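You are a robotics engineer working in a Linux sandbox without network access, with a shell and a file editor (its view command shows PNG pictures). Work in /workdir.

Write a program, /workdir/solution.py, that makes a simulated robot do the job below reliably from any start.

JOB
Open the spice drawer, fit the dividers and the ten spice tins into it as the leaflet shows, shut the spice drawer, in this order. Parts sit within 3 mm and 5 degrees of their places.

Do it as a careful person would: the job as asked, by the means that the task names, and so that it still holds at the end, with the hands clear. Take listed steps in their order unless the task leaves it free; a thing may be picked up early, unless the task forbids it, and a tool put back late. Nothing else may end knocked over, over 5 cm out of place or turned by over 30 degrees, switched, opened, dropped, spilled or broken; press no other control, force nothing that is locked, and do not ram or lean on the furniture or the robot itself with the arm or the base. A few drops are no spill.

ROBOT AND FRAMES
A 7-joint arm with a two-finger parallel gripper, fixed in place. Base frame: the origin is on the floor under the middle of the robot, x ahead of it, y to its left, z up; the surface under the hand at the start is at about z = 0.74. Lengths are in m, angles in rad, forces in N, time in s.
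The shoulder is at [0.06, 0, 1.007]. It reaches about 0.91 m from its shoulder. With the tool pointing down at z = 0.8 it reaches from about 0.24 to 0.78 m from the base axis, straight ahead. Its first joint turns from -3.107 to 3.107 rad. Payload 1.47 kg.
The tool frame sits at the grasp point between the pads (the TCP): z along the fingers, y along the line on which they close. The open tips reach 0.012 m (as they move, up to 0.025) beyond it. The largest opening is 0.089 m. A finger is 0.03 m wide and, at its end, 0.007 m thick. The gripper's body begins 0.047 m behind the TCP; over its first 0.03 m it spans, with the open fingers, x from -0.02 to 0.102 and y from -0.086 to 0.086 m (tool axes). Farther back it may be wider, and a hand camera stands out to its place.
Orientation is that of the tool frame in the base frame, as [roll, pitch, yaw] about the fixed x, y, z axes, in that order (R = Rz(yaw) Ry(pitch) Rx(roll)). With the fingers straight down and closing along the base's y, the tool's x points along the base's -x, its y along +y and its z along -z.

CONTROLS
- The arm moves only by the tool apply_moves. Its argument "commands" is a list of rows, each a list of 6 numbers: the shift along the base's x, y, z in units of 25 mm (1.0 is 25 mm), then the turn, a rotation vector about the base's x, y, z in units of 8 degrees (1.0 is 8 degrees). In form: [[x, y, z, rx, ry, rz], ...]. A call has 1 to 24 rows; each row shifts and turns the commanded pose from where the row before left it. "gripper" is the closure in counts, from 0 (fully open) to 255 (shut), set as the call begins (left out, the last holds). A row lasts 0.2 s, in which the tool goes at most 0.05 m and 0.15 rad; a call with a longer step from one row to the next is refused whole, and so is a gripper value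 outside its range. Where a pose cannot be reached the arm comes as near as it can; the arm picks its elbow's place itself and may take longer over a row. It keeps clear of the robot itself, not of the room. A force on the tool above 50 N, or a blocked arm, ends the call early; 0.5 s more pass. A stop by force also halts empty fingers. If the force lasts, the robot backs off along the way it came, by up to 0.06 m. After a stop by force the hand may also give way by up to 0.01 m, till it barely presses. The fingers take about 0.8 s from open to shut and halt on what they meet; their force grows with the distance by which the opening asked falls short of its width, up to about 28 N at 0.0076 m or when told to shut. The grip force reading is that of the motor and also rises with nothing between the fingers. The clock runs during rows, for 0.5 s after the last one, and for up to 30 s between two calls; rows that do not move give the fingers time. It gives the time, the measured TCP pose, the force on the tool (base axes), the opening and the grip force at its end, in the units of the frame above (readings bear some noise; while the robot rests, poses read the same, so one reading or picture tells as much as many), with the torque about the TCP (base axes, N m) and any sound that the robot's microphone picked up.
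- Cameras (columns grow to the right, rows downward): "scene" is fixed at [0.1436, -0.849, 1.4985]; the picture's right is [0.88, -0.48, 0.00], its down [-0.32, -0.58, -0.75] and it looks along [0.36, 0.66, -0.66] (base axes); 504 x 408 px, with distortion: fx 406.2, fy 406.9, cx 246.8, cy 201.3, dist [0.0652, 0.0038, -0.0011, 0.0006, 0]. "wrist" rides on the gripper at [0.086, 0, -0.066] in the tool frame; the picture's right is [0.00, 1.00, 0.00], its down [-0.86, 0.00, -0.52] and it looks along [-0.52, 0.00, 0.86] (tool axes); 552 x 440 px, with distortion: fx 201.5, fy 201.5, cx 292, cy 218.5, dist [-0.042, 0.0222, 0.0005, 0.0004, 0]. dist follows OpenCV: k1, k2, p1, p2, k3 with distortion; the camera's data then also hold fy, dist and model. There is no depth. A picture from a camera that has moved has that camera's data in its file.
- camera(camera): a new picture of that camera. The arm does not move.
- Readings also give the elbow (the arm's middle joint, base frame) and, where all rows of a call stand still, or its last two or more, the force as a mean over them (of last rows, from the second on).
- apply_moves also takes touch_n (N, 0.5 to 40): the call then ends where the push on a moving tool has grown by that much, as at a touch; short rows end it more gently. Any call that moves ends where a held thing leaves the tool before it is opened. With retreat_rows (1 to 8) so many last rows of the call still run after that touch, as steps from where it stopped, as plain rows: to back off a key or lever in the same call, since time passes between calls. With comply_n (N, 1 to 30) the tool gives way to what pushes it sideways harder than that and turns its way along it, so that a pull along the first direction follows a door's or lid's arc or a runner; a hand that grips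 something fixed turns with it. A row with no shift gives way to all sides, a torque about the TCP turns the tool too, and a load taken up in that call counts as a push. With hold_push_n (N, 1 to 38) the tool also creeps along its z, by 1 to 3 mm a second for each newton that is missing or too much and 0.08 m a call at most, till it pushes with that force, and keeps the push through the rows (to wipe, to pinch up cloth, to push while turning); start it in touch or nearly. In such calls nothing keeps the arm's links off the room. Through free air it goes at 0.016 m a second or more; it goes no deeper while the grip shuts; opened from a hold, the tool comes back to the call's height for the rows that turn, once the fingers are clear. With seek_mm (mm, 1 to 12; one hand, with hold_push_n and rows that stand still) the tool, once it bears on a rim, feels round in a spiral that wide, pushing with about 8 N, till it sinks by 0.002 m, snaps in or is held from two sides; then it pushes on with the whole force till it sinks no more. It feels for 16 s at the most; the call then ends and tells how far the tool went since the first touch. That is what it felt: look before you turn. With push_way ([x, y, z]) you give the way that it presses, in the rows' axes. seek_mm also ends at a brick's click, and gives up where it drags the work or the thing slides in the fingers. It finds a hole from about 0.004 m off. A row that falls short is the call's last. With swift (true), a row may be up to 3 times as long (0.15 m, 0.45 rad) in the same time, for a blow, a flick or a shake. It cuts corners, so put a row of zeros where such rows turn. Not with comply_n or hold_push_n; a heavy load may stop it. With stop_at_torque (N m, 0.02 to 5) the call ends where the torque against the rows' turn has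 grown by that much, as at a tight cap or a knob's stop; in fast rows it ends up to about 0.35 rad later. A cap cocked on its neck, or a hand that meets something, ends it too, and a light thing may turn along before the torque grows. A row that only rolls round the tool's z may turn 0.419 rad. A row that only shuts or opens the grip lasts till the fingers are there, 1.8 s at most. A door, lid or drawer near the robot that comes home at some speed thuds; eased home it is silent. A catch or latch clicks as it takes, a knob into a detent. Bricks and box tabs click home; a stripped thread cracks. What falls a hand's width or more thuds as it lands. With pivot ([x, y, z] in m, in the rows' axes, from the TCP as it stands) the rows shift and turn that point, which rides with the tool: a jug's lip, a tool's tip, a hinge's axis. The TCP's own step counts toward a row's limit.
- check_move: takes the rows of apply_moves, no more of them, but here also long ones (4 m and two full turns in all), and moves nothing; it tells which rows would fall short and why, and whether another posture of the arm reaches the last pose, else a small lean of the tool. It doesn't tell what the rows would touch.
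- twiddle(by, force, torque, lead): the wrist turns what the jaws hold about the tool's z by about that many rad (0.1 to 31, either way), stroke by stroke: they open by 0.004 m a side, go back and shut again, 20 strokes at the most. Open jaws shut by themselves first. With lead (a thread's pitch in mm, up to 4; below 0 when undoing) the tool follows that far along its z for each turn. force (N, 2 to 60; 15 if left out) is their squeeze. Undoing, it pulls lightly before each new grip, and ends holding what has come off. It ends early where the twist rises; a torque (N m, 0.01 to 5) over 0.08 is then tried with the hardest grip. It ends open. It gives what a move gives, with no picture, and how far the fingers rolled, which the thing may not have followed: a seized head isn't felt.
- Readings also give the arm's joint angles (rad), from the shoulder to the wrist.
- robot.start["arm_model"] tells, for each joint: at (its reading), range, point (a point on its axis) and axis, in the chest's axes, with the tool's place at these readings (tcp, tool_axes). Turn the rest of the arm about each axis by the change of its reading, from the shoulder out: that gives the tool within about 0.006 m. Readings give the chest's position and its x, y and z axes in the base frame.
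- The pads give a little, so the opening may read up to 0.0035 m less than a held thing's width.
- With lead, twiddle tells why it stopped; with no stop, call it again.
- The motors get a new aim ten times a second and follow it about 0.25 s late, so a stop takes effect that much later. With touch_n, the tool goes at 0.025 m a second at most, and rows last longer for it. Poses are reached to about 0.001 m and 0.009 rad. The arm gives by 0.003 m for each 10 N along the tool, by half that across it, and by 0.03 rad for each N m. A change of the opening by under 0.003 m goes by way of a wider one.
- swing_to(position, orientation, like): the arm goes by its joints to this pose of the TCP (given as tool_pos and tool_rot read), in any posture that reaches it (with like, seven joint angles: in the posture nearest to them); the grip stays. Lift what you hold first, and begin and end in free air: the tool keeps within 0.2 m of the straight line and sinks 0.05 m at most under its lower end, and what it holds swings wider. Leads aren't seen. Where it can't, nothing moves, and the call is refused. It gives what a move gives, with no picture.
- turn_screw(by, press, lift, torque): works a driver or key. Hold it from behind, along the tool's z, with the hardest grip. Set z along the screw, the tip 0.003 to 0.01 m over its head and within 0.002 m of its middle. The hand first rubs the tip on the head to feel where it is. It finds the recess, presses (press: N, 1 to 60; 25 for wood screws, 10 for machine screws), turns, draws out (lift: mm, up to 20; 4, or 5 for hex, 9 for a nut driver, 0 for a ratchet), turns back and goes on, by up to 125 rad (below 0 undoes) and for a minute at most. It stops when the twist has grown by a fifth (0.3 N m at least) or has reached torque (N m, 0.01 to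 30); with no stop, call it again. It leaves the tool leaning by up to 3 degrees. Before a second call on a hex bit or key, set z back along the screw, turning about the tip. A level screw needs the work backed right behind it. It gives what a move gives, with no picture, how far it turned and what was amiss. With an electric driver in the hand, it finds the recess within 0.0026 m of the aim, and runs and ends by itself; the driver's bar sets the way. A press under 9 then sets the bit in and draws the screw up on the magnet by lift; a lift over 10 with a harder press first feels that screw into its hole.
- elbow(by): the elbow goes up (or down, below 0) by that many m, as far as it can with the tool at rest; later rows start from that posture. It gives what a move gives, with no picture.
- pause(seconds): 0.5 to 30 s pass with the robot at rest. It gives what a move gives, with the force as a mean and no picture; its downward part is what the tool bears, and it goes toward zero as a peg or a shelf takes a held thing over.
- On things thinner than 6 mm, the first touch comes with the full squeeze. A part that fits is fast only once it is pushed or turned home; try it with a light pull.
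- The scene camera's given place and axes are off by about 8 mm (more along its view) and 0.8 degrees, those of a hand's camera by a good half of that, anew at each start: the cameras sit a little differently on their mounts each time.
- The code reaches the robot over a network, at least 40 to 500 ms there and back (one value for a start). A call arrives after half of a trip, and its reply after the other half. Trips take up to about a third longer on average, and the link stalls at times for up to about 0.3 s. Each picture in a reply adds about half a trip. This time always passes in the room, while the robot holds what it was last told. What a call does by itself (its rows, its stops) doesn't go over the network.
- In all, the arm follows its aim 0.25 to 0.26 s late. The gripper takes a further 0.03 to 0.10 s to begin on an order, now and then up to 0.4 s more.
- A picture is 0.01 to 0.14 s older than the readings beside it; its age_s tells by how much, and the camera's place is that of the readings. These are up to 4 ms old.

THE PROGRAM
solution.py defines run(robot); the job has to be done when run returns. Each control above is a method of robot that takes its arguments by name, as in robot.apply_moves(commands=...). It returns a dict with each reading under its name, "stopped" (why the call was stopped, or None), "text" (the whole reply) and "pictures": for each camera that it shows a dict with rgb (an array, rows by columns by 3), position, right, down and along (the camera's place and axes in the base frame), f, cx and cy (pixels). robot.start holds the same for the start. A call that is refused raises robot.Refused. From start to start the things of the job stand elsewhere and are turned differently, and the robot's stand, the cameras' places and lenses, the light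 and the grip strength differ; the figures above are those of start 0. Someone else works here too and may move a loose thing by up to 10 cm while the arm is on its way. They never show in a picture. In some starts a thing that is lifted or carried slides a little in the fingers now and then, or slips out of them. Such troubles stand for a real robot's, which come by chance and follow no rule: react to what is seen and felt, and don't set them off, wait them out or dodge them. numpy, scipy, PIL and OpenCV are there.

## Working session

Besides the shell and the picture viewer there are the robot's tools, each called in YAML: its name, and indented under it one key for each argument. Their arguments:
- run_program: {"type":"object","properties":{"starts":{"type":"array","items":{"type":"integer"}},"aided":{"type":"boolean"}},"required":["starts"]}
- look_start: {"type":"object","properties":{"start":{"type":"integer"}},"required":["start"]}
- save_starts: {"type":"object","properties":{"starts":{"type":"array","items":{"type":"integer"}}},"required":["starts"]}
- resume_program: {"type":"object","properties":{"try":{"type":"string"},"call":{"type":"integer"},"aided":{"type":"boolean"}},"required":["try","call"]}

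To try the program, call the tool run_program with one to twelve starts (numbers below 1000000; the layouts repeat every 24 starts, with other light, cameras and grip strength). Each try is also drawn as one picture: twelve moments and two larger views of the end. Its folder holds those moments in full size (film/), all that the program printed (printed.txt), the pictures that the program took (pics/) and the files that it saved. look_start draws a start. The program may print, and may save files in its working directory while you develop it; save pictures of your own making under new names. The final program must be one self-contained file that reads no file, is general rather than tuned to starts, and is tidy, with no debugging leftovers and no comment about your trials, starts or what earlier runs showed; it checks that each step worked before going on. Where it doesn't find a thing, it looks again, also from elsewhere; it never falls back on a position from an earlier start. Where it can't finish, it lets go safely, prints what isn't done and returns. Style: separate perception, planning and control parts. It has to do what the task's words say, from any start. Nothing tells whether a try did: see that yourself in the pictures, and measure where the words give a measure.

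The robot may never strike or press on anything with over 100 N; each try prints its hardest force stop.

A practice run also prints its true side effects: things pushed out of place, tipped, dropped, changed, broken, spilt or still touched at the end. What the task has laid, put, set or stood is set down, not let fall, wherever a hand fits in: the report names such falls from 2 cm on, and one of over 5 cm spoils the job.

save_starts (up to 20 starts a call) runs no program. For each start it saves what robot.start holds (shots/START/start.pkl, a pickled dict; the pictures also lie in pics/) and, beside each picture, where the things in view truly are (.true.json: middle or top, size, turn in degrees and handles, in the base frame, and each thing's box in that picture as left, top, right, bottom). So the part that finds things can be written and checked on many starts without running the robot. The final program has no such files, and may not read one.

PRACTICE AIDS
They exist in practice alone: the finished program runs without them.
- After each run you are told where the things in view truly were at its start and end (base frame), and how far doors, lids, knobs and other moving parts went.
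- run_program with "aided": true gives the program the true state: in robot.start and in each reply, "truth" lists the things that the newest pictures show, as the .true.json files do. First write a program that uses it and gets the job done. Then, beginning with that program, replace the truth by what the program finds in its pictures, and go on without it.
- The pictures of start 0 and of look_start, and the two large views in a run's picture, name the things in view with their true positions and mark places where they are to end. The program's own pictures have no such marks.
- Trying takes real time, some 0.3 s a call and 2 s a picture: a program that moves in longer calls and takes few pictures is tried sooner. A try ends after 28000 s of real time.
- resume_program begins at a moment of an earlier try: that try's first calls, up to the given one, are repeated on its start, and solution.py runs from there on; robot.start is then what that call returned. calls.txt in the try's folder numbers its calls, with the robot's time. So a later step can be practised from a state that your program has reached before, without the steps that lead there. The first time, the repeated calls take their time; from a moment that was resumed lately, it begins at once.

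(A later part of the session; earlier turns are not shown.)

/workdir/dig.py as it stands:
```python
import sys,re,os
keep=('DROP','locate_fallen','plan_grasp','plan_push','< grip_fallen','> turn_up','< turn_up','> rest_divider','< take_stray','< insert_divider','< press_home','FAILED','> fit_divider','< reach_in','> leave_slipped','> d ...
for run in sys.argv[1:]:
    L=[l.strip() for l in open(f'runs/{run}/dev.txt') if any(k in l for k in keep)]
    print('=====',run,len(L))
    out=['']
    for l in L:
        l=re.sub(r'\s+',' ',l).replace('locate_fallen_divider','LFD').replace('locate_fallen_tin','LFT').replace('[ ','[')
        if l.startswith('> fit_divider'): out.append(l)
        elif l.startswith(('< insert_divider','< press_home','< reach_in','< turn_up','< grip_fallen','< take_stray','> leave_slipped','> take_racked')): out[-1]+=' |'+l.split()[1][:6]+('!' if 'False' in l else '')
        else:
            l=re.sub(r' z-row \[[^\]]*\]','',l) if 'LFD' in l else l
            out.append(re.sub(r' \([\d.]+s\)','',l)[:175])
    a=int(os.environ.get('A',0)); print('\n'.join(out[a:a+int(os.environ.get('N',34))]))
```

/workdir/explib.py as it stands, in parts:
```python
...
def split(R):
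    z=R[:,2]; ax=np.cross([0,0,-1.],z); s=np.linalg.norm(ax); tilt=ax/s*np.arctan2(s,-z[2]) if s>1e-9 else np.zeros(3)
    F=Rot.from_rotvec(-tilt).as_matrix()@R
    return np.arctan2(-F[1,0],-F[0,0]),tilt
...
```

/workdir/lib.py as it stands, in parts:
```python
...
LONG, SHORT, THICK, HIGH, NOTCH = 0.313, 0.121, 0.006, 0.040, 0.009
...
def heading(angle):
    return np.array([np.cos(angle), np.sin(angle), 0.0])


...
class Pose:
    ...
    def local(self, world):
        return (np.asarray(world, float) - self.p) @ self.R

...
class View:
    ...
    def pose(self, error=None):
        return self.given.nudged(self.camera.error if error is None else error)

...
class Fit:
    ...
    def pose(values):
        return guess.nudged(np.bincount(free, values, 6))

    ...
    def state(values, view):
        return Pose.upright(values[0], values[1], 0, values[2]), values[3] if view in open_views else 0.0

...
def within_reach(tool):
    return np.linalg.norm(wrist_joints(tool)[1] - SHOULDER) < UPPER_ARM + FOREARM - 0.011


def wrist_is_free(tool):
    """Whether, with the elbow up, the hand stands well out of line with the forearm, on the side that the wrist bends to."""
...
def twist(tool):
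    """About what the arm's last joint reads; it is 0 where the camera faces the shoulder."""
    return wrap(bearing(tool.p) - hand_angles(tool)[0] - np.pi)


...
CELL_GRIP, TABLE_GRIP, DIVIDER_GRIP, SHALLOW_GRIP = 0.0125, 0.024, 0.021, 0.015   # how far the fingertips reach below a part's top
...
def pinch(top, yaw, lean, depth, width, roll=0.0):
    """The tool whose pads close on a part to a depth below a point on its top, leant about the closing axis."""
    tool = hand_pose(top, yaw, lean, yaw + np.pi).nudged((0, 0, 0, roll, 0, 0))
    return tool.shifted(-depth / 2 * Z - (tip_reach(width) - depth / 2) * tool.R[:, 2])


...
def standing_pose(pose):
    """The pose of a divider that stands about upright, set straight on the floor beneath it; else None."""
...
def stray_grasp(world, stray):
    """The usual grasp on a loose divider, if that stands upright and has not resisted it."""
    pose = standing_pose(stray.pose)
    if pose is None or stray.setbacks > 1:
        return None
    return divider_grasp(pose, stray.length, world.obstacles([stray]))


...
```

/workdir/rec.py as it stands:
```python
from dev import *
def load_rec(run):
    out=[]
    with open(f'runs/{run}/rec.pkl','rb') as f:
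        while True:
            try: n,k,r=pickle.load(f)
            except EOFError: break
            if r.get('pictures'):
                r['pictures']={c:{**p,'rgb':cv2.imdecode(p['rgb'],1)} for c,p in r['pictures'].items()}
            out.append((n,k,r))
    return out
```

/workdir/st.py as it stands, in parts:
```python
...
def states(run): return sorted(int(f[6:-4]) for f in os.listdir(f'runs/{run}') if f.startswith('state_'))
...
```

```bash
cd /workdir; grep -n "STOP" runs/020_start161/dev.txt | grep -v "changed by" | cut -c1-300; n=$(grep -n "STOP" runs/020_start161/dev.txt | grep -v "changed by" | head -1 | cut -d: -f1); sed -n "$((n-25)),$((n+8))p" runs/020_start161/dev.txt | cut -c1-260; grep -c "is_cramped\|> slide_drawer 0.02" runs/020*/dev.txt
```

```text
181:    #105 t227 to [ 420.5 -104.6  809.3] err [ 5.3 -0.4  1.6] [ 0.1 -0.7 -0.1] F[0.6, 1.0, 1.2] T[-0.02, 0.07, -0.12] w15.0 q3 1.68 q7 0.47 basil tin in tool [ 87.6  52.  -11.1] tilt 0 STOP row 12: the force on the tool changed b
242:      #145 t317 to [554.6 -20.5 844.6] err [-0.3  0.3  2.1] [0.2 0.2 0. ] F[0.7, 0.0, 0.5] T[0.09, 0.01, -0.04] w6.0 q3 -0.12 q7 1.50 long divider in tool [-1.3  0.2 25.7] tilt 0 STOP row 22: the force on the tool changed b
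247:      #148 t323 to [554.6 -20.4 803.1] err [ 1.  -0.1  4.3] [ 0.1 -0.2 -0. ] F[1.2, -1.1, 1.0] T[0.12, -0.02, -0.04] w6.0 q3 -0.12 q7 1.49 long divider in tool [-1.6 -0.3 25.4] tilt 0 STOP row 14: the force on the tool changed b
305:          #184 t403 to [670.3  53.4 880.6] err [-0.5  0.6 28.2] [-0.4 -0.4  0.1] F[-0.1, 0.7, 1.1] T[0.04, -0.01, -0.01] w5.9 q3 0.02 q7 1.67 short divider in tool [52.9  0.2 35. ] tilt 0 STOP row 19: the force on the tool changed b
336:      #207 t462 to [523.1  76.2 841.8] err [ 1.1 -0.2  6.6] [-0.2 -0.3  0.1] F[1.6, -0.3, -0.5] T[0.01, -0.06, -0.01] w6.0 q3 0.20 q7 0.20 short divider in tool [30.7 -0.1 22.5] tilt 0 STOP row 18: the force on the tool changed b
345:      #214 t473 to [524.5  75.8 800.3] err [ 0.3 -0.   4. ] [-0.1 -0.1  0.1] F[-0.9, -0.1, 1.4] T[-0.01, 0.02, 0.02] w6.0 q3 0.18 q7 0.23 short divider in tool [31.2 -0.2 22.4] tilt 0 STOP row 14: the force on the tool changed b
414:      #256 t567 to [522.9  12.  843.6] err [ 0.9 -0.2  7.4] [-0.2  0.1  0. ] F[-0.1, 0.1, -0.4] T[0.02, -0.01, 0.0] w6.1 q3 0.31 q7 0.08 short divider in tool [33.2 -0.3 24. ] tilt 0 STOP row 16: the force on the tool changed b
424:      #264 t580 to [525.2  11.8 802.1] err [ 0.4 -0.1  4.1] [-0.1 -0.1  0. ] F[0.0, 0.3, 0.7] T[0.02, -0.07, 0.01] w6.1 q3 0.29 q7 0.12 spice drawer in tool [ 0.3 31.5 25.4] tilt None STOP row 15: the force on the tool changed b
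495:            #311 t715 to [448.6 259.  760.2] err [-1.5 -0.8  6.8] [0.2 0.  0. ] F[-0.5, 1.2, 0.9] T[0.03, 0.02, 0.03] w46.3 q3 0.46 q7 1.08 STOP row 10: the force on the tool changed b
525:            #337 t785 to [540.4  87.9 828.8] err [-0.5  0.3  1.1] [ 0.1  0.1 -0. ] F[-0.3, 0.0, 0.3] T[-0.01, -0.01, 0.02] w55.9 q3 1.05 q7 2.00 STOP row 12: the force on the tool changed b
577:          #381 t882 to [670.3   0.4 882.7] err [-0.3  0.7 20.3] [-0.2  0.1 -0.1] F[0.1, 1.1, 1.0] T[-0.01, -0.01, -0.04] w6.1 q3 -0.17 q7 1.51 short divider in tool [-1. -0. 29.] tilt 0 STOP row 21: the force on the tool changed b
597:      #400 t931 to [ 421.4 -103.8  808.4] err [ 5.1 -0.2  1.2] [ 0.   0.  -0.1] F[1.5, -0.3, 4.3] T[-0.14, -0.16, -0.09] w14.9 q3 -0.20 q7 0.04 basil tin in tool [ 88.2  51.8 -12. ] tilt 0 STOP row 11: the force on the tool changed b
619:      #413 t956 to [523.1 -52.2 844.3] err [-0.1 -0.4  8.3] [ 0.  -0.  -0.1] F[-0.5, -0.1, -0.3] T[-0.01, -0.02, 0.0] w5.9 q3 -0.11 q7 -0.13 short divider in tool [31.1  0.4 24.5] tilt 0 STOP row 14: the force on the tool changed b
628:      #420 t967 to [524.7 -52.5 802.8] err [0.7 0.2 3.7] [-0.1  0.  -0.1] F[1.2, -0.5, -0.5] T[-0.01, -0.03, 0.01] w5.9 q3 -0.10 q7 -0.14 short divider in tool [30.6 -0.4 24.4] tilt 0 STOP row 14: the force on the tool changed b
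696:          #466 t1058 to [670.3   0.4 882.7] err [-1.1  0.6 18.2] [-0.1 -0.   0.1] F[-0.2, -0.5, 0.4] T[0.0, 0.04, 0.0] w6.2 q3 -0.12 q7 1.53 short divider in tool [ 0.9  0.2 26.9] tilt 0 STOP row 21: the force on the tool changed b
726:      #488 t1110 to [ 528.8 -116.4  845.5] err [0.9 0.8 8. ] [ 0.2 -0.1 -0.1] F[-0.5, 0.4, 0.5] T[0.04, -0.01, 0.03] w5.7 q3 -0.08 q7 -0.26 short divider in tool [30.4 -0.5 27.4] tilt 2 STOP row 16: the force on the tool changed b
      = plan_parking P[ 638.4 -333.8  794.2]y30.7 lean [ 25.9 -44.1   0. ] axis [  0.   0. 100.] (0.1s)
      #86 t186 to [ 638.4 -333.8  829.2] err [ 0.8 -0.8 -1.3] [0.  0.  0.2] F[0.1, -0.5, -0.7] T[-0.03, 0.0, -0.01] w45.1 q3 0.88 q7 -1.67 salt tin in tool [-12.4   0.5  22.7] tilt 0 
      > set_tin_down salt P[ 638.4 -333.8  794.2]y30.7 P[-13.7   0.2  21.5]y179.9 0.7400 #86
        #87 t189 to [ 638.4 -333.8  798.2] err [1.1 0.5 1.3] [-0.  -0.   0.1] F[0.7, 0.1, -0.2] T[0.03, -0.01, 0.0] w45.1 q3 0.87 q7 -1.71 salt tin in tool [-12.8  -0.3  23.2] tilt 0 
        #88 t190 to [ 638.4 -333.8  787.2] err [ 0.1 -0.5  6.8] [-0.  -0.   0.1] F[0.1, -0.4, 0.9] T[-0.02, -0.03, 0.03] w45.1 q3 0.86 q7 -1.71 salt tin in tool [-12.7   0.5  22.5] tilt 0 STOP row 5: the force on the tool changed by
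        #90 t193 to [ 638.6 -333.8  810. ] err [-1.4 -0.2 -0.5] [-0.  -0.   0.1] F[-0.5, 0.9, 0.2] T[-0.01, -0.01, -0.02] w50.0 q3 0.87 q7 -1.70 
        #91 t194 to [ 638.2 -333.9  853.8] err [-1.7 -0.7 -1.2] [-0.1  0.1  0.1] F[-0.2, 0.0, 0.1] T[0.02, 0.0, -0.03] w50.0 q3 0.90 q7 -1.65 
      < set_tin_down True
  > find_tins [paprika,basil,salt,sumac] #91
    #92 t198 to [ 515.3  -80.  1000. ] err [ 0.8 -2.2  2.3] [-0.4 -0.1 -0. ] F[-0.72, 0.3, 0.02] T[0.02, -0.01, -0.03] w88.7 q3 1.00 q7 -0.23 
    #94 t201 to [ 545.6 -400.  1000. ] err [-0.7  0.6  0.9] [0.1 0.  0.3] F[-0.4, -0.3, 0.2] T[0.02, 0.0, -0.02] w88.7 q3 0.72 q7 0.16 
    #96 t204 to [ 665.6 -379.9 1000. ] err [1.  0.7 0.5] [-0.1 -0.  -0.1] F[1.1, 0.5, -0.1] T[0.03, 0.03, 0.03] w88.7 q3 0.52 q7 1.19 
    = locate_tins pepper err[-0.6 -0.4  0. ] salt err[-0.7  0.6  0. ] mint err[-1.2 -0.   0. ] curry err[-0.7 -0.3  0. ] paprika err[-1.4 -0.1  0. ] turmeric err[-1.5 -0.7  0. ] basil err[-1.4  0.2  0. ] poppy seed err[-0.7  0.5  0. ] sumac err[-1.6  1.5  0. ]
  = plan_rack_place P[584.6 302.6   0. ]y17.5 (0.1s)
  = tins_to_move [] (0.5s)
> open_drawer  #97
  > slide_drawer 0.1750 #97
    #98 t209 to [ 600.5 -104.1  898.2] err [ 2.8  1.4 -1.6] [-0.1 -0.1  0. ] F[-0.6, -0.5, 0.8] T[0.02, 0.0, 0.01] w36.1 q3 0.99 q7 0.85 
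    > take P[ 600.5 -104.1  808.2]y-80.9 0.0140 0.0360 0.0020 #98
      #99 t212 to [ 600.5 -104.1  838.2] err [ 1.9  2.3 -0.5] [-0.1 -0.1 -0.1] F[-0.4, 0.2, 0.1] T[-0.02, 0.0, -0.01] w36.1 q3 0.89 q7 0.82 
      #100 t213 to [ 600.5 -104.1  838.2] err [ 0.  -0.4  0.2] [-0.3 -0.1  0. ] F[-0.7, -0.2, -0.2] T[-0.02, -0.01, 0.02] w36.1 q3 0.90 q7 0.82 
      #101 t215 to [ 600.5 -104.1  808.2] err [-1.7 -0.6  2.1] [-0.1 -0.1  0. ] F[0.3, -0.3, 0.5] T[0.01, 0.03, -0.01] w36.1 q3 0.87 q7 0.82 
    < take True
    #103 t224 to [ 432.5 -104.5  809.3] err [ 0.1 -0.3  1.6] [ 0.  -0.7 -0.1] F[-1.4, -1.0, 2.8] T[0.03, 0.05, -0.18] w15.0 q3 1.64 q7 0.47 basil tin in tool [ 86.7  58.1 -13.8] tilt 0 STOP row 5: the force on the tool changed by
    #104 t224 to [ 432.5 -104.5  809.3] err [ 0.3 -0.3  1.6] [-0.  -0.6 -0. ] F[-1.9, -0.6, 0.3] T[0.24, -0.05, 0.0] w15.0 q3 1.64 q7 0.47 basil tin in tool [ 86.7  58.3 -13.8] tilt 0 
    #105 t227 to [ 420.5 -104.6  809.3] err [ 5.3 -0.4  1.6] [ 0.1 -0.7 -0.1] F[0.6, 1.0, 1.2] T[-0.02, 0.07, -0.12] w15.0 q3 1.68 q7 0.47 basil tin in tool [ 87.6  52.  -11.1] tilt 0 STOP row 12: the force on the tool changed b
    #107 t230 to [ 425.8 -104.7  899.9] err [1.  1.1 0.6] [-0.2 -0.5 -0.2] F[0.3, 0.3, -0.9] T[0.0, 0.03, 0.01] w35.9 q3 2.27 q7 0.79 
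  > go_home  #107
    #108 t231 to [ 426.8 -103.6 1040. ] err [-1.4  0.5  2.9] [ 0.  -0.   0.1] F[0.6, 0.2, -0.2] T[0.02, 0.03, -0.02] w35.9 q3 2.40 q7 1.21 
  #110 t239 to [535.3 -50.  940. ] err [-0.1 -1.5  2.2] [-0.1  0.3 -0. ] F[-0.7, -0.8, 0.5] T[0.0, 0.02, 0.0] w89.1 q3 -0.20 q7 -1.69 
  #112 t242 to [515.3 -20.  930. ] err [-0.6  0.6 -1.4] [0.  0.  0.1] F[0.1, 0.0, -1.1] T[0.01, 0.03, 0.01] w89.1 q3 -0.17 q7 -0.04 
  #114 t246 to [535.3  10.  940. ] err [ 0.1  0.5 -0.3] [-0.2  0.  -0.1] F[-0.02, -0.07, 0.2] T[0.02, 0.01, -0.02] w89.1 q3 -0.14 q7 1.59 
  = calibrate P[605.3 -20.3   0. ]y0.0 slide 175.3 sup 0.84 cam [-1.  -1.1 -2.6  7.6 -0.5  8.3] true [([[0.431, -0.02, 0.798]], 0.175)] (2.5s)
> fit_dividers  #115
runs/020_start155/dev.txt:0
runs/020_start156/dev.txt:0
runs/020_start157/dev.txt:0
runs/020_start159/dev.txt:0
runs/020_start161/dev.txt:0
runs/020_start162/dev.txt:0
runs/020_start163/dev.txt:0
runs/020_start164/dev.txt:0
```

```bash
cd /workdir; for s in 157 162 163; do A=0 N=300 python dig.py 020_start$s | awk '/> fit_divider [23]/{p=1} p' | cut -c1-170 | tail -n 48 | head -48; done
```

```text
> fit_divider 2 #243 |take_r
DROP at [424.5 300.3 905.5] after 7 |leave_
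= LFD True P[526.8 340.8 753.9]y11.4 err[-1.2 -2.2 -5.1] true [(-164.0, 150, [0.74, 0.778])]
= LFD True P[529.8 338.5 749.3]y176.5 err[1.8 -4.5 -9.7] true [(-164.0, 150, [0.74, 0.778])]
= plan_grasp None |take_r |insert
= LFD True P[525.2 333.4 741.6]y-11.8 err[-2.8 -9.6 -17.4] true [(-164.0, 150, [0.74, 0.778])] |press_
> fit_divider 3 #294
= plan_grasp None |take_r
DROP at [425.9 326.6 906.2] after 4 |leave_
= LFD True P[446.6 358.7 760.6]y33.0 err[0.6 -0.3 -2.4] true [(33.0, 90, [0.76, 0.766])]
= LFD True P[446.9 359.2 763.3]y32.9 err[0.9 0.2 0.3] true [(33.0, 90, [0.76, 0.766])]
= LFD True P[527.8 343.5 758.2]y14.0 err[-0.2 0.5 0.2] true [(-165.0, 146, [0.74, 0.776])]
= LFD True P[492.6 340.5 763.6]y47.1 err[-35.4 -2.5 5.6] true [(-165.0, 146, [0.74, 0.776])]
= plan_grasp w40 o50 P[434.7 351.3 788.2]y32.9 in part [-14.5 24.9 -0. ] lean [-0. -0. 0.] cost 0.37 |reach_ |grip_f
> turn_up P[12.4 -0. 20.9]y0.0 0.1210 #340 |turn_u
> rest_divider P[0. 0. 28.7]y180.0 0.1210 #351
= LFD True P[571.9 2.9 874.9]y-89.0 err[-0.1 0.9 0.9] true [(-90.0, 0, [0.854, 0.894])]
= plan_grasp None
= plan_grasp w6 o28 P[575.1 4.9 900.3]y-89.0 in part [-0. 0. 25.7] lean [-4.5 7.1 0. ] cost 0.00 |reach_ |grip_f
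> rest_divider P[0.9 0. 25.9]y-0.0 0.1210 #382
= LFD True P[527.2 344.5 760.3]y16.5 err[-0.8 1.5 2.3] true [(-165.0, 146, [0.74, 0.776])]
= LFD True P[571.1 2.6 875.8]y-89.3 err[0.1 0.6 1.8] true [(90.0, 0, [0.854, 0.894])]
= plan_grasp w6 o14 P[521.1 357.3 781.7]y21.7 in part [-0.9 -0. -25.6] lean [-27.9 -21.8 0. ] cost 1.66 |reach_ |grip_f
> rest_divider P[-3.9 0. 25.4]y-0.0 0.1210 #411
= LFD True P[597.7 1.6 858.2]y-90.3 err[0.7 0.6 1.2] true [(-91.0, 90, [0.854, 0.86])]
= LFD None
= LFD True P[543.2 0.3 796.3]y-85.6 err[-7.8 0.3 19.3] true [(97.0, 98, [0.747, 0.806])]
= LFD None
= LFD True P[547.7 51.5 840. ]y94.9 err[-49.3 50.5 -17. ] true [(-91.0, 90, [0.854, 0.86])]
= LFD None
= LFD None
= LFD None
= LFD None
= LFD True P[548.4 -46.3 782.7]y-48.2 err[-2.6 -46.3 5.7] true [(97.0, 98, [0.747, 0.806])]
= LFD None
= LFD True P[542.3 15.6 803.1]y80.0 err[-8.7 15.6 26.1] true [(97.0, 98, [0.747, 0.806])]
= LFD None
= LFD None
= LFD None
= LFD None
= LFD None
= LFD None
= LFD None
FAILED (3,) a divider was not found
> fit_divider 2 #215
= plan_grasp None |take_r
DROP at [457.3 107.2 905.2] after 8 |leave_
= LFD True P[438.8 193.1 752.8]y170.9 err[0.8 0.1 -0.2] true [(-9.0, 58, [0.74, 0.766])]
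= LFD True P[514.5 116.8 807. ]y179.5 err[-0.5 -0.2 1. ] true [(-1.0, 92, [0.785, 0.827])]
= LFD True P[513.6 116.4 806.2]y179.8 err[-1.4 -0.6 0.2] true [(-1.0, 92, [0.785, 0.827])]
= plan_grasp w40 o56 P[478.6 116.3 841.8]y-0.2 in part [38.6 -24.9 -0. ] lean [0.4 17.9 -0. ] cost 0.49 |reach_ |grip_f
> turn_up P[38.9 -0. 17.9]y-180.0 0.1210 #264 |turn_u
> rest_divider P[0. 0. 28.7]y180.0 0.1210 #276
= LFD True P[621.6 1. 873.6]y90.5 err[-0.4 1. -0.4] true [(90.0, 0, [0.854, 0.894])]
= plan_grasp None |take_s |insert
= LFD True P[438.9 192.8 753.7]y170.9 err[0.9 -0.2 0.7] true [(-9.0, 58, [0.74, 0.766])] |press_
> fit_divider 3 #316
= plan_grasp None |take_r
DROP at [413.5 223.4 851.8] after 0 |leave_
= LFD True P[442.1 218.3 759.9]y138.7 err[-4.9 -17.7 -3.1] true [(-9.0, 90, [0.76, 0.766])]
= LFD True P[446.6 221.1 759.4]y11.1 err[-0.4 -14.9 -3.6] true [(-9.0, 90, [0.76, 0.766])]
= plan_grasp None
= plan_grasp None
= plan_push None None
= LFD True P[443.1 217.9 758.1]y139.2 err[-3.9 -18.1 -4.9] true [(-9.0, 90, [0.76, 0.766])]
= LFD True P[447.4 225.3 766.9]y6.7 err[0.4 -10.7 3.9] true [(-9.0, 90, [0.76, 0.766])]
= plan_grasp None
= plan_grasp w40 o56 P[458. 227.3 791.7]y6.7 in part [10.5 24.6 3.5] lean [-0.7 0.4 0. ] cost 0.59 |reach_
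= LFD True P[443.9 214.9 760.3]y138.9 err[-3.1 -21.1 -2.7] true [(-9.0, 90, [0.76, 0.766])]
= LFD True P[446.8 218.8 759.4]y-160.5 err[-0.2 -17.2 -3.6] true [(-9.0, 90, [0.76, 0.766])]
= plan_grasp w40 o56 P[409. 245.7 789.9]y-41.8 in part [49.4 24.2 4.3] lean [-3.3 -2. 0. ] cost 0.97 |reach_
= LFD True P[444.2 214.9 756.4]y141.4 err[-2.8 -20.1 -6.6] true [(-9.0, 90, [0.76, 0.766])]
= plan_grasp w40 o56 P[407.2 245.4 787.6]y141.4 in part [51.5 24.7 2.6] lean [2.6 7.3 -0. ] cost 0.73 |reach_!
= LFD True P[443.4 214.6 756.5]y140.5 err[-3.6 -20.4 -6.5] true [(-9.0, 90, [0.76, 0.766])]
= plan_grasp w40 o56 P[400.9 247.3 787.4]y-40.4 in part [56.8 24.3 -0. ] lean [-1.1 -7.7 0. ] cost 0.79 |reach_!
= LFD True P[443.6 214.5 756.4]y140.3 err[-3.4 -20.5 -6.6] true [(-9.0, 90, [0.76, 0.766])]
= plan_grasp w40 o56 P[409.2 245.2 788.2]y140.3 in part [50.1 24.6 3.5] lean [1.6 9.5 -0. ] cost 0.79 |reach_!
= LFD True P[444.3 214.6 756.4]y142.7 err[-2.7 -19.4 -6.6] true [(-9.0, 90, [0.76, 0.766])]
= plan_grasp w40 o56 P[477.3 229.6 784.3]y19.5 in part [-32.5 -24.9 0. ] lean [-0. -0. 0.] cost 0.46 |reach_!
= LFD True P[443.6 213.2 756.3]y141.0 err[4.6 21.2 3.3] true [(-9.0, 59, [0.74, 0.766])]
= LFD True P[445.6 217.7 755.6]y17.5 err[-1.4 -16.3 -7.4] true [(-9.0, 90, [0.76, 0.766])]
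= plan_grasp w40 o56 P[491.9 230.9 783.4]y17.5 in part [49.6 -24.7 3.9] lean [5.5 -1.7 0. ] cost 0.76 |reach_!
= LFD True P[443. 213. 754.]y140.0 err[4. 21. 1.] true [(-9.0, 59, [0.74, 0.766])]
= LFD True P[447.3 222. 765.5]y9.1 err[0.3 -12. 2.5] true [(-9.0, 90, [0.76, 0.766])]
= plan_grasp w40 o56 P[459.8 222.7 790.4]y9.1 in part [12.4 24.8 1.3] lean [3.4 0.5 -0. ] cost 0.45 |reach_
= LFD True P[446. 227.5 757.4]y143.2 err[-1. -18.5 -5.6] true [(-8.0, 90, [0.76, 0.766])]
= LFD True P[444.7 228.3 756.6]y18.7 err[-2.3 -17.7 -6.4] true [(-8.0, 90, [0.76, 0.766])]
> drag_rack P[499.2 409.6 0. ]y-8.0 #526
FAILED (3,) the rack could not be moved
= plan_grasp None
= plan_push w0 o0 P[349.7 390.4 788.9]y45.0 in part [72.5 -23. 18.7] lean [0. -0. 0.] cost 0.73 [21.2 -21.2 0. ] |reach_
= LFD True P[425.3 336.5 763.3]y134.5 err[1.3 -0.5 -1.7] true [(135.0, 90, [0.762, 0.768])]
= plan_grasp None
= plan_push None None
= LFD True P[425.4 336.9 764.9]y134.9 err[1.4 -0.1 -0.1] true [(135.0, 90, [0.762, 0.768])]
= plan_grasp None
= plan_push None None
= LFD True P[425.6 336.7 764.5]y134.6 err[1.6 -0.3 -0.5] true [(135.0, 90, [0.762, 0.768])]
= plan_grasp None
= plan_push None None
= LFD True P[425.3 336.7 763.7]y134.2 err[1.3 -0.3 -1.3] true [(135.0, 90, [0.762, 0.768])]
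= plan_grasp None
= plan_push None None
= LFD True P[425.2 336.6 762.9]y135.6 err[1.2 -0.4 -2.1] true [(135.0, 90, [0.762, 0.768])]
= plan_grasp None
= plan_push w0 o0 P[367.6 381.4 790.8]y45.6 in part [72.5 -25.2 14.9] lean [0. -0. 0.] cost 1.07 [39.3 -38.5 0. ] |reach_
= LFD True P[424.9 336.5 763.3]y134.6 err[0.9 -0.5 -1.7] true [(135.0, 90, [0.762, 0.768])]
= plan_grasp None
= plan_push None None
= LFD True P[425.3 336.2 762.5]y134.6 err[1.3 -0.8 -2.5] true [(135.0, 90, [0.762, 0.768])]
= plan_grasp None
= plan_push w0 o0 P[363.9 377.2 789.3]y44.6 in part [72.9 -22.8 18.5] lean [0. -0. 0.] cost 0.73 [38.6 -39.2 0. ] |reach_
= LFD True P[425.4 336.4 764.1]y135.0 err[1.4 -0.6 -0.9] true [(135.0, 90, [0.762, 0.768])]
= plan_grasp None
= plan_push None None
= LFD True P[424.8 336.7 764.2]y135.1 err[0.8 -0.3 -0.8] true [(135.0, 90, [0.762, 0.768])]
= plan_grasp None
= plan_push None None
= LFD True P[425.4 336. 763.6]y135.6 err[1.4 -1. -1.4] true [(135.0, 90, [0.762, 0.768])]
= plan_grasp None
= plan_push None None
= LFD True P[425.4 335.9 762.9]y134.8 err[1.4 -1.1 -2.1] true [(135.0, 90, [0.762, 0.768])]
= plan_grasp None
= plan_push w0 o0 P[363.8 376.7 789.9]y44.8 in part [73. -22.7 18.5] lean [0. -0. 0.] cost 0.74 [38.7 -39. 0. ] |reach_
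= LFD True P[425.3 335.9 762.7]y135.3 err[1.3 -1.1 -2.3] true [(135.0, 90, [0.762, 0.768])]
= plan_grasp None
= plan_push w0 o0 P[363.4 376.2 789.8]y45.3 in part [73. -22.7 18.5] lean [0. -0. 0.] cost 0.74 [39.1 -38.7 0. ] |reach_
= LFD True P[425. 336.5 763.9]y134.7 err[1. -0.5 -1.1] true [(135.0, 90, [0.762, 0.768])]
= plan_grasp None
= plan_push None None
= LFD True P[425.7 336.1 764.8]y135.4 err[1.7 -0.9 -0.2] true [(135.0, 90, [0.762, 0.768])]
= plan_grasp None
= plan_push None None
= LFD True P[425.7 336.3 764.2]y135.1 err[1.7 -0.7 -0.8] true [(135.0, 90, [0.762, 0.768])]
= plan_grasp None
= plan_push None None
FAILED (2,) dev time limit
```

```bash
cd /workdir; grep -l "drag" src_01*/c_plan.py; grep -n "def plan_drag" -A25 src_014/c_plan.py | head -60; grep -n "def shift_fallen" -A25 src_014/e_job.py; grep -h -A1 "plan_drag" runs/01[345]*/dev.txt | cut -c1-200 | head -20; ls exp; grep -n "hardest\|force stop" runs/020_start161/*.txt | head; grep -n "50 N\|above" runs/020_start161/calls.txt | head
```

```text
src_015/c_plan.py
drop.py
dropdiv.py
e1.py
e2.py
```

```bash
cd /workdir; python - <<'EOF'
from st import *
R=load_rec('020_start161')
for i,(n,k,r) in enumerate(R):
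    s=r.get('stopped')
    if s and 'changed by' not in s and 'left' not in s: print(i,n,s,r['tool_pos'])
EOF
grep -n "#33[0-9] \|#34[0-9] " runs/020_start161/dev.txt | cut -c1-220 | head -3; cat > /tmp/t3.py <<'EOF'
import sys,time; sys.path.insert(0,'/workdir')
from st import *
from lib import *
w=state('020_start157',375)['w']
print(states('020_start157'))
for s in w.strays:
    print(np.round(w.cabinet.local(s.pose.p),3), np.round(s.pose.R[2],2), s.setbacks, standing_pose(s.pose) is not None, stray_grasp(w,s))
    p=standing_pose(s.pose)
    if p is not None:
        for yaw in (p.yaw,p.yaw+np.pi):
            t=pinch(p.p+HIGH/2*Z+0.031*heading(yaw),yaw,0,DIVIDER_GRIP,THICK); print(twist(t),within_reach(t),wrist_is_free(t))
EOF
python /tmp/t3.py
```

```text
338 apply_moves stopped in row 1: the force on the tool passed its limit at 50 N (the readings are from after the stop); the commanded pose is now the measured one [0.5393, 0.0902, 0.8318]
515:      #330 t760 to [587.7 109.6 980.5] err [ 0.6 -0.5  0.6] [ 0.   0.  -0.2] F[-0.2, 0.3, 0.2] T[0.02, -0.03, -0.05] w88.9 q3 0.58 q7 -0.26 
516:      #332 t763 to [522.4 127.  980.5] err [ 1.  -0.6 -0.3] [-0.   0.1 -0. ] F[0.1, -0.6, 0.1] T[-0.01, 0.0, 0.0] w88.9 q3 0.70 q7 -1.76 
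523:            #335 t780 to [519.  106.3 890.7] err [ 0.8 -1.5  0. ] [-0.  0. -0.] F[-0.8, 0.0, -1.4] T[-0.01, -0.03, -0.04] w55.9 q3 1.31 q7 1.67 
[16, 27, 38, 49, 60, 66, 72, 78, 84, 98, 109, 117, 128, 144, 180, 192, 200, 210, 243, 254, 282, 294, 305, 321, 335, 357, 376, 388, 398, 406, 416, 427]
[-0.01  0.21  0.76] [ 0.87 -0.28  0.41] 0 False None
[ 0.07 -0.13  0.87] [0. 0. 1.] 0 True Pose(p=array([0.57, 0.03, 0.9 ]), R=array([[ 0., -1.,  0.],
       [-1., -0.,  0.],
       [ 0.,  0., -1.]]))
1.6313385859184901 True True
-1.6313385859184897 True True
```

```bash
cd /workdir; grep -n "locate_fallen" runs/020_start157/dev.txt | sed -n '/57[0-9]\.[0-9]/p' | cut -c1-200; sed -n 517,532p runs/020_start161/dev.txt | cut -c1-260; grep -h "locate_fallen_divider True" runs/0{19,20}*/dev.txt | grep "0.854, 0.894" | sed 's/.*z-row//' | cut -c1-50 | sort | awk '{print}' | python -c "
import sys,re,numpy as np
A=[]
for l in sys.stdin:
    m=re.findall(r'\[([^\]]*)\]',l)
    A.append([float(x) for x in m[0].split()]+[float(x) for x in m[1].split()])
A=np.array(A); print(len(A)); print(np.round(A[np.argsort(-np.hypot(A[:,0],A[:,1]))][:14],1)); print((A[:,2]<0).sum())"
```

```text
206:      = locate_fallen_divider True P[570.9  83.2 872.2]y89.6 z-row [ 2.4  5.3 99.8] err[-0.1  1.2 -1.8] true [(90.0, 0, [0.854, 0.894])] (11.3s)
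323:      = locate_fallen_divider True P[571.2   0.2 875.9]y-89.7 z-row [ -0.4 -12.3  99.2] err[0.2 0.2 1.9] true [(-90.0, 0, [0.854, 0.894])] (8.6s)
527:      = locate_fallen_divider True P[571.9   2.9 874.9]y-89.0 z-row [  7.7 -12.4  98.9] err[-0.1  0.9  0.9] true [(-90.0, 0, [0.854, 0.894])] (8.4s)
575:      = locate_fallen_divider True P[571.1   2.6 875.8]y-89.3 z-row [  1.3 -12.   99.3] err[0.1 0.6 1.8] true [(90.0, 0, [0.854, 0.894])] (7.8s)
      = locate_fallen_divider True P[546.   83.  813.7]y-51.4 z-row [ 55.2 -83.1   6.6] err[-1.   0.   2.7] true [(128.0, 91, [0.777, 0.845])] (7.1s)
    > fetch_divider 0.1210 #333
      = plan_grasp w40 o56 P[537.9  90.1 836.1]y-50.6 in part [  3.6 -24.6   0. ] lean [-15.9 -18.6   0. ] cost 0.46 (3.3s)
      > right_divider SP[546.   83.  813.7]y-51.4 . #333
        > grip_fallen . . #333
          > reach_in . #333
            #335 t780 to [519.  106.3 890.7] err [ 0.8 -1.5  0. ] [-0.  0. -0.] F[-0.8, 0.0, -1.4] T[-0.01, -0.03, -0.04] w55.9 q3 1.31 q7 1.67 
            #336 t782 to [530.   96.8 858.8] err [-0.9 -0.   0.5] [ 0.1 -0.  -0.1] F[1.1, -0.4, 0.0] T[-0.02, 0.01, -0.03] w55.9 q3 1.19 q7 1.90 
            #337 t785 to [540.4  87.9 828.8] err [-0.5  0.3  1.1] [ 0.1  0.1 -0. ] F[-0.3, 0.0, 0.3] T[-0.01, -0.01, 0.02] w55.9 q3 1.05 q7 2.00 STOP row 12: the force on the tool changed b
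          < reach_in True
          #340 t790 to [521.1 104.4 884.5] err [-1.   0.9  0.5] [-0.1 -0.2 -0. ] F[-0.9, 0.3, -0.1] T[0.01, -0.01, 0.01] w55.4 q3 1.29 q7 1.74 
    > find_stray SP[546.   83.  813.7]y-51.4 #340
      > look_at_drawer  #340
        #341 t794 to [515.3 -20.3 970. ] err [0.1 1.  1.2] [ 0.1 -0.2  0.1] F[0.22, -0.1, -0.27] T[0.02, 0.0, 0.02] w88.3 q3 0.61 q7 -0.07 
        = locate_drawer 166.05 from 171.89 true [0.1657] (0.2s)
      #343 t797 to [558.7  34.7 983.7] err [1.1 0.1 1.5] [ 0.1 -0.2  0.1] F[0.06, 0.13, 0.29] T[-0.01, 0.04, 0.01] w88.3 q3 0.63 q7 1.43 
61
[[ -6.4 -14.   98.8  -0.2  -0.9   2.3]
 [  1.5 -15.3  98.8  -0.4   0.4   1.2]
 [  0.1 -15.1  98.9  -0.7   0.6  -1.5]
 [ -8.5 -12.3  98.9  -0.5   0.    2.1]
 [  1.6 -14.8  98.9  -1.5   0.6   2.5]
 [  1.3 -14.7  98.9  -0.6   0.2   1.7]
 [  1.   14.7  98.9  -1.1   0.5  -2.9]
 [  2.7 -14.4  98.9   0.1   0.7   5.9]
 [  7.7 -12.4  98.9  -0.1   0.9   0.9]
 [ -5.9 -13.1  99.   -0.1  -0.4   1.3]
 [  0.1  14.1  99.   -0.1   0.2   6.2]
 [ -7.4 -12.   99.    0.3  -0.7   3.2]
 [  4.   12.5  99.1  -0.1  -0.1   2.1]
 [  4.4 -12.3  99.1  -0.4   1.2   2.5]]
0
```

```bash
cd /workdir && ls && wc -l src/*.py && cat build.sh && grep -n "def standing_pose" -A 32 src/*.py
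```

```text
build.sh
calib_sift.py
colours.pkl
dev.py
dig.py
dimfit.py
e1.py
e2.py
e20.py
e21.py
e22.py
ed.py
exp
explib.py
fallen13.pkl
fallen13_poses.pkl
fin.py
final_016.py
fit22.pkl
flip.pkl
flipc.pkl
geo.py
head.py
kin.py
lastview.py
leaf.png
lib.py
m016.png
m1.png
m1.txt
m131.png
m2.txt
mkflip.py
mock.py
mockA.txt
mockB.txt
mont.py
moved.py
none.txt
o.png
o79a.txt
o79b.txt
ov.py
p1.py
p2.py
p3.py
p4.py
p5.py
p6.py
p7.py
pics
rec.py
replay007.py
runs
shots
show.py
slides.py
slips.py
solution.py
src
src_012
src_013
src_014
src_015
src_016
src_018
src_019
src_020
st.py
start0
t1.py
t10.py
t11.py
t2.py
t20.py
t21.py
t22.py
t23.py
t24.py
t25.py
t3.py
t30.py
t31.py
t32.py
t33.py
t4.py
t40.py
t41.py
t42.py
t43.py
t5.py
t50.py
t51.py
t52.py
t53.py
t54.py
t55.py
t56.py
t57.py
t58.py
t59.py
t6.py
t60.py
t61.py
t62.py
t63.py
t64.py
t7.py
t70.py
t71.py
t72.py
t73.py
t74.py
t75.py
t76.py
t77.py
t78.py
t79.py
t8.py
t9.py
tins13.pkl
truth.py
v71.png
v74.png
v78.png
   304 src/a_base.py
   743 src/b_see.py
   602 src/c_plan.py
   120 src/d_control.py
   709 src/e_job.py
   139 src/z_dev.py
  2617 total
#!/bin/bash
# ./build.sh            dev build;  ./build.sh final   clean build;  ./build.sh STATEFILE EXPFILE   resume build
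cd /workdir
cat src/a_base.py src/b_see.py src/c_plan.py src/d_control.py src/e_job.py > lib.py
if [ "$1" = final ]; then cp lib.py solution.py
elif [ -n "$1" ]; then (cat lib.py src/z_dev.py $2; echo -n "STATE = "; cat $1; echo) > solution.py
else (cat lib.py src/z_dev.py; echo "STATE = None") > solution.py; fi
python -c "import lib, solution" && (python -m pyflakes lib.py 2>/dev/null; true)
src/c_plan.py:388:def standing_pose(pose):
src/c_plan.py-389-    """The pose of a divider that stands about upright, set straight on the floor beneath it; else None."""
src/c_plan.py-390-    if abs(pose.R[2, 0]) > 0.07 or pose.R[2, 2] < 0.97:
src/c_plan.py-391-        return None
src/c_plan.py-392-    foot = pose.p[2] - HIGH / 2
src/c_plan.py-393-    floor = next((floor for floor in (TABLE_Z, RACK_FLOOR, TRAY_FLOOR, CABINET_TOP) if abs(floor - foot) < 0.004), foot)
src/c_plan.py-394-    return Pose.upright(*pose.p[:2], floor + HIGH / 2, pose.yaw)
src/c_plan.py-395-
src/c_plan.py-396-
src/c_plan.py-397-def stray_grasp(world, stray):
src/c_plan.py-398-    """The usual grasp on a loose divider, if that stands upright and has not resisted it."""
src/c_plan.py-399-    pose = standing_pose(stray.pose)
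src/c_plan.py-400-    if pose is None or stray.setbacks > 1:
src/c_plan.py-401-        return None
src/c_plan.py-402-    return divider_grasp(pose, stray.length, world.obstacles([stray]))
src/c_plan.py-403-
src/c_plan.py-404-
src/c_plan.py-405-def rack_grasp(rack):
src/c_plan.py-406-    """The tool on the pair of ribs in the rack's middle."""
src/c_plan.py-407-    yaw = min((rack.yaw, rack.yaw + np.pi), key=lambda yaw: abs(twist(hand_pose(rack.p, yaw))))
src/c_plan.py-408-    return pinch(rack.p + (RACK_TOP - rack.p[2]) * Z, yaw, 0, 0.008, RIB_PAIR)
src/c_plan.py-409-
src/c_plan.py-410-
src/c_plan.py-411-def rack_places(world, clear_of=()):
src/c_plan.py-412-    """Free places for the rack beside the open drawer, the nearest first, each with the allowance for missing it."""
src/c_plan.py-413-    moves = product(np.arange(-8, 9) / 100, np.arange(-6, 15) / 100, np.radians([0, 12, -12, 24, -24]))
src/c_plan.py-414-    shape = world.rack.local(np.vstack([solid.surface(0.012) for solid in world.rack_solids()]))
src/c_plan.py-415-    staying = surroundings(world.cabinet) + world.tin_solids()
src/c_plan.py-416-    for x, y, yaw in sorted(moves, key=lambda move: np.hypot(*move[:2]) + 0.1 * abs(move[2])):
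src/c_plan.py-417-        place, slack = world.rack @ Pose.upright(x, y, 0, yaw), 0.006 if any((x, y, yaw)) else 0.0
src/c_plan.py-418-        points = place.world(shape)
src/c_plan.py-419-        on_table = world.cabinet.local(points[points[:, 2] < RACK_FLOOR])[:, 0].min() > TABLE_X[0] + 0.01
src/c_plan.py-420-        if (keeps_off(points, clear_of, 0.04) and not blocks_drawer(world.cabinet, points, 0.005 + 1.5 * slack)
```

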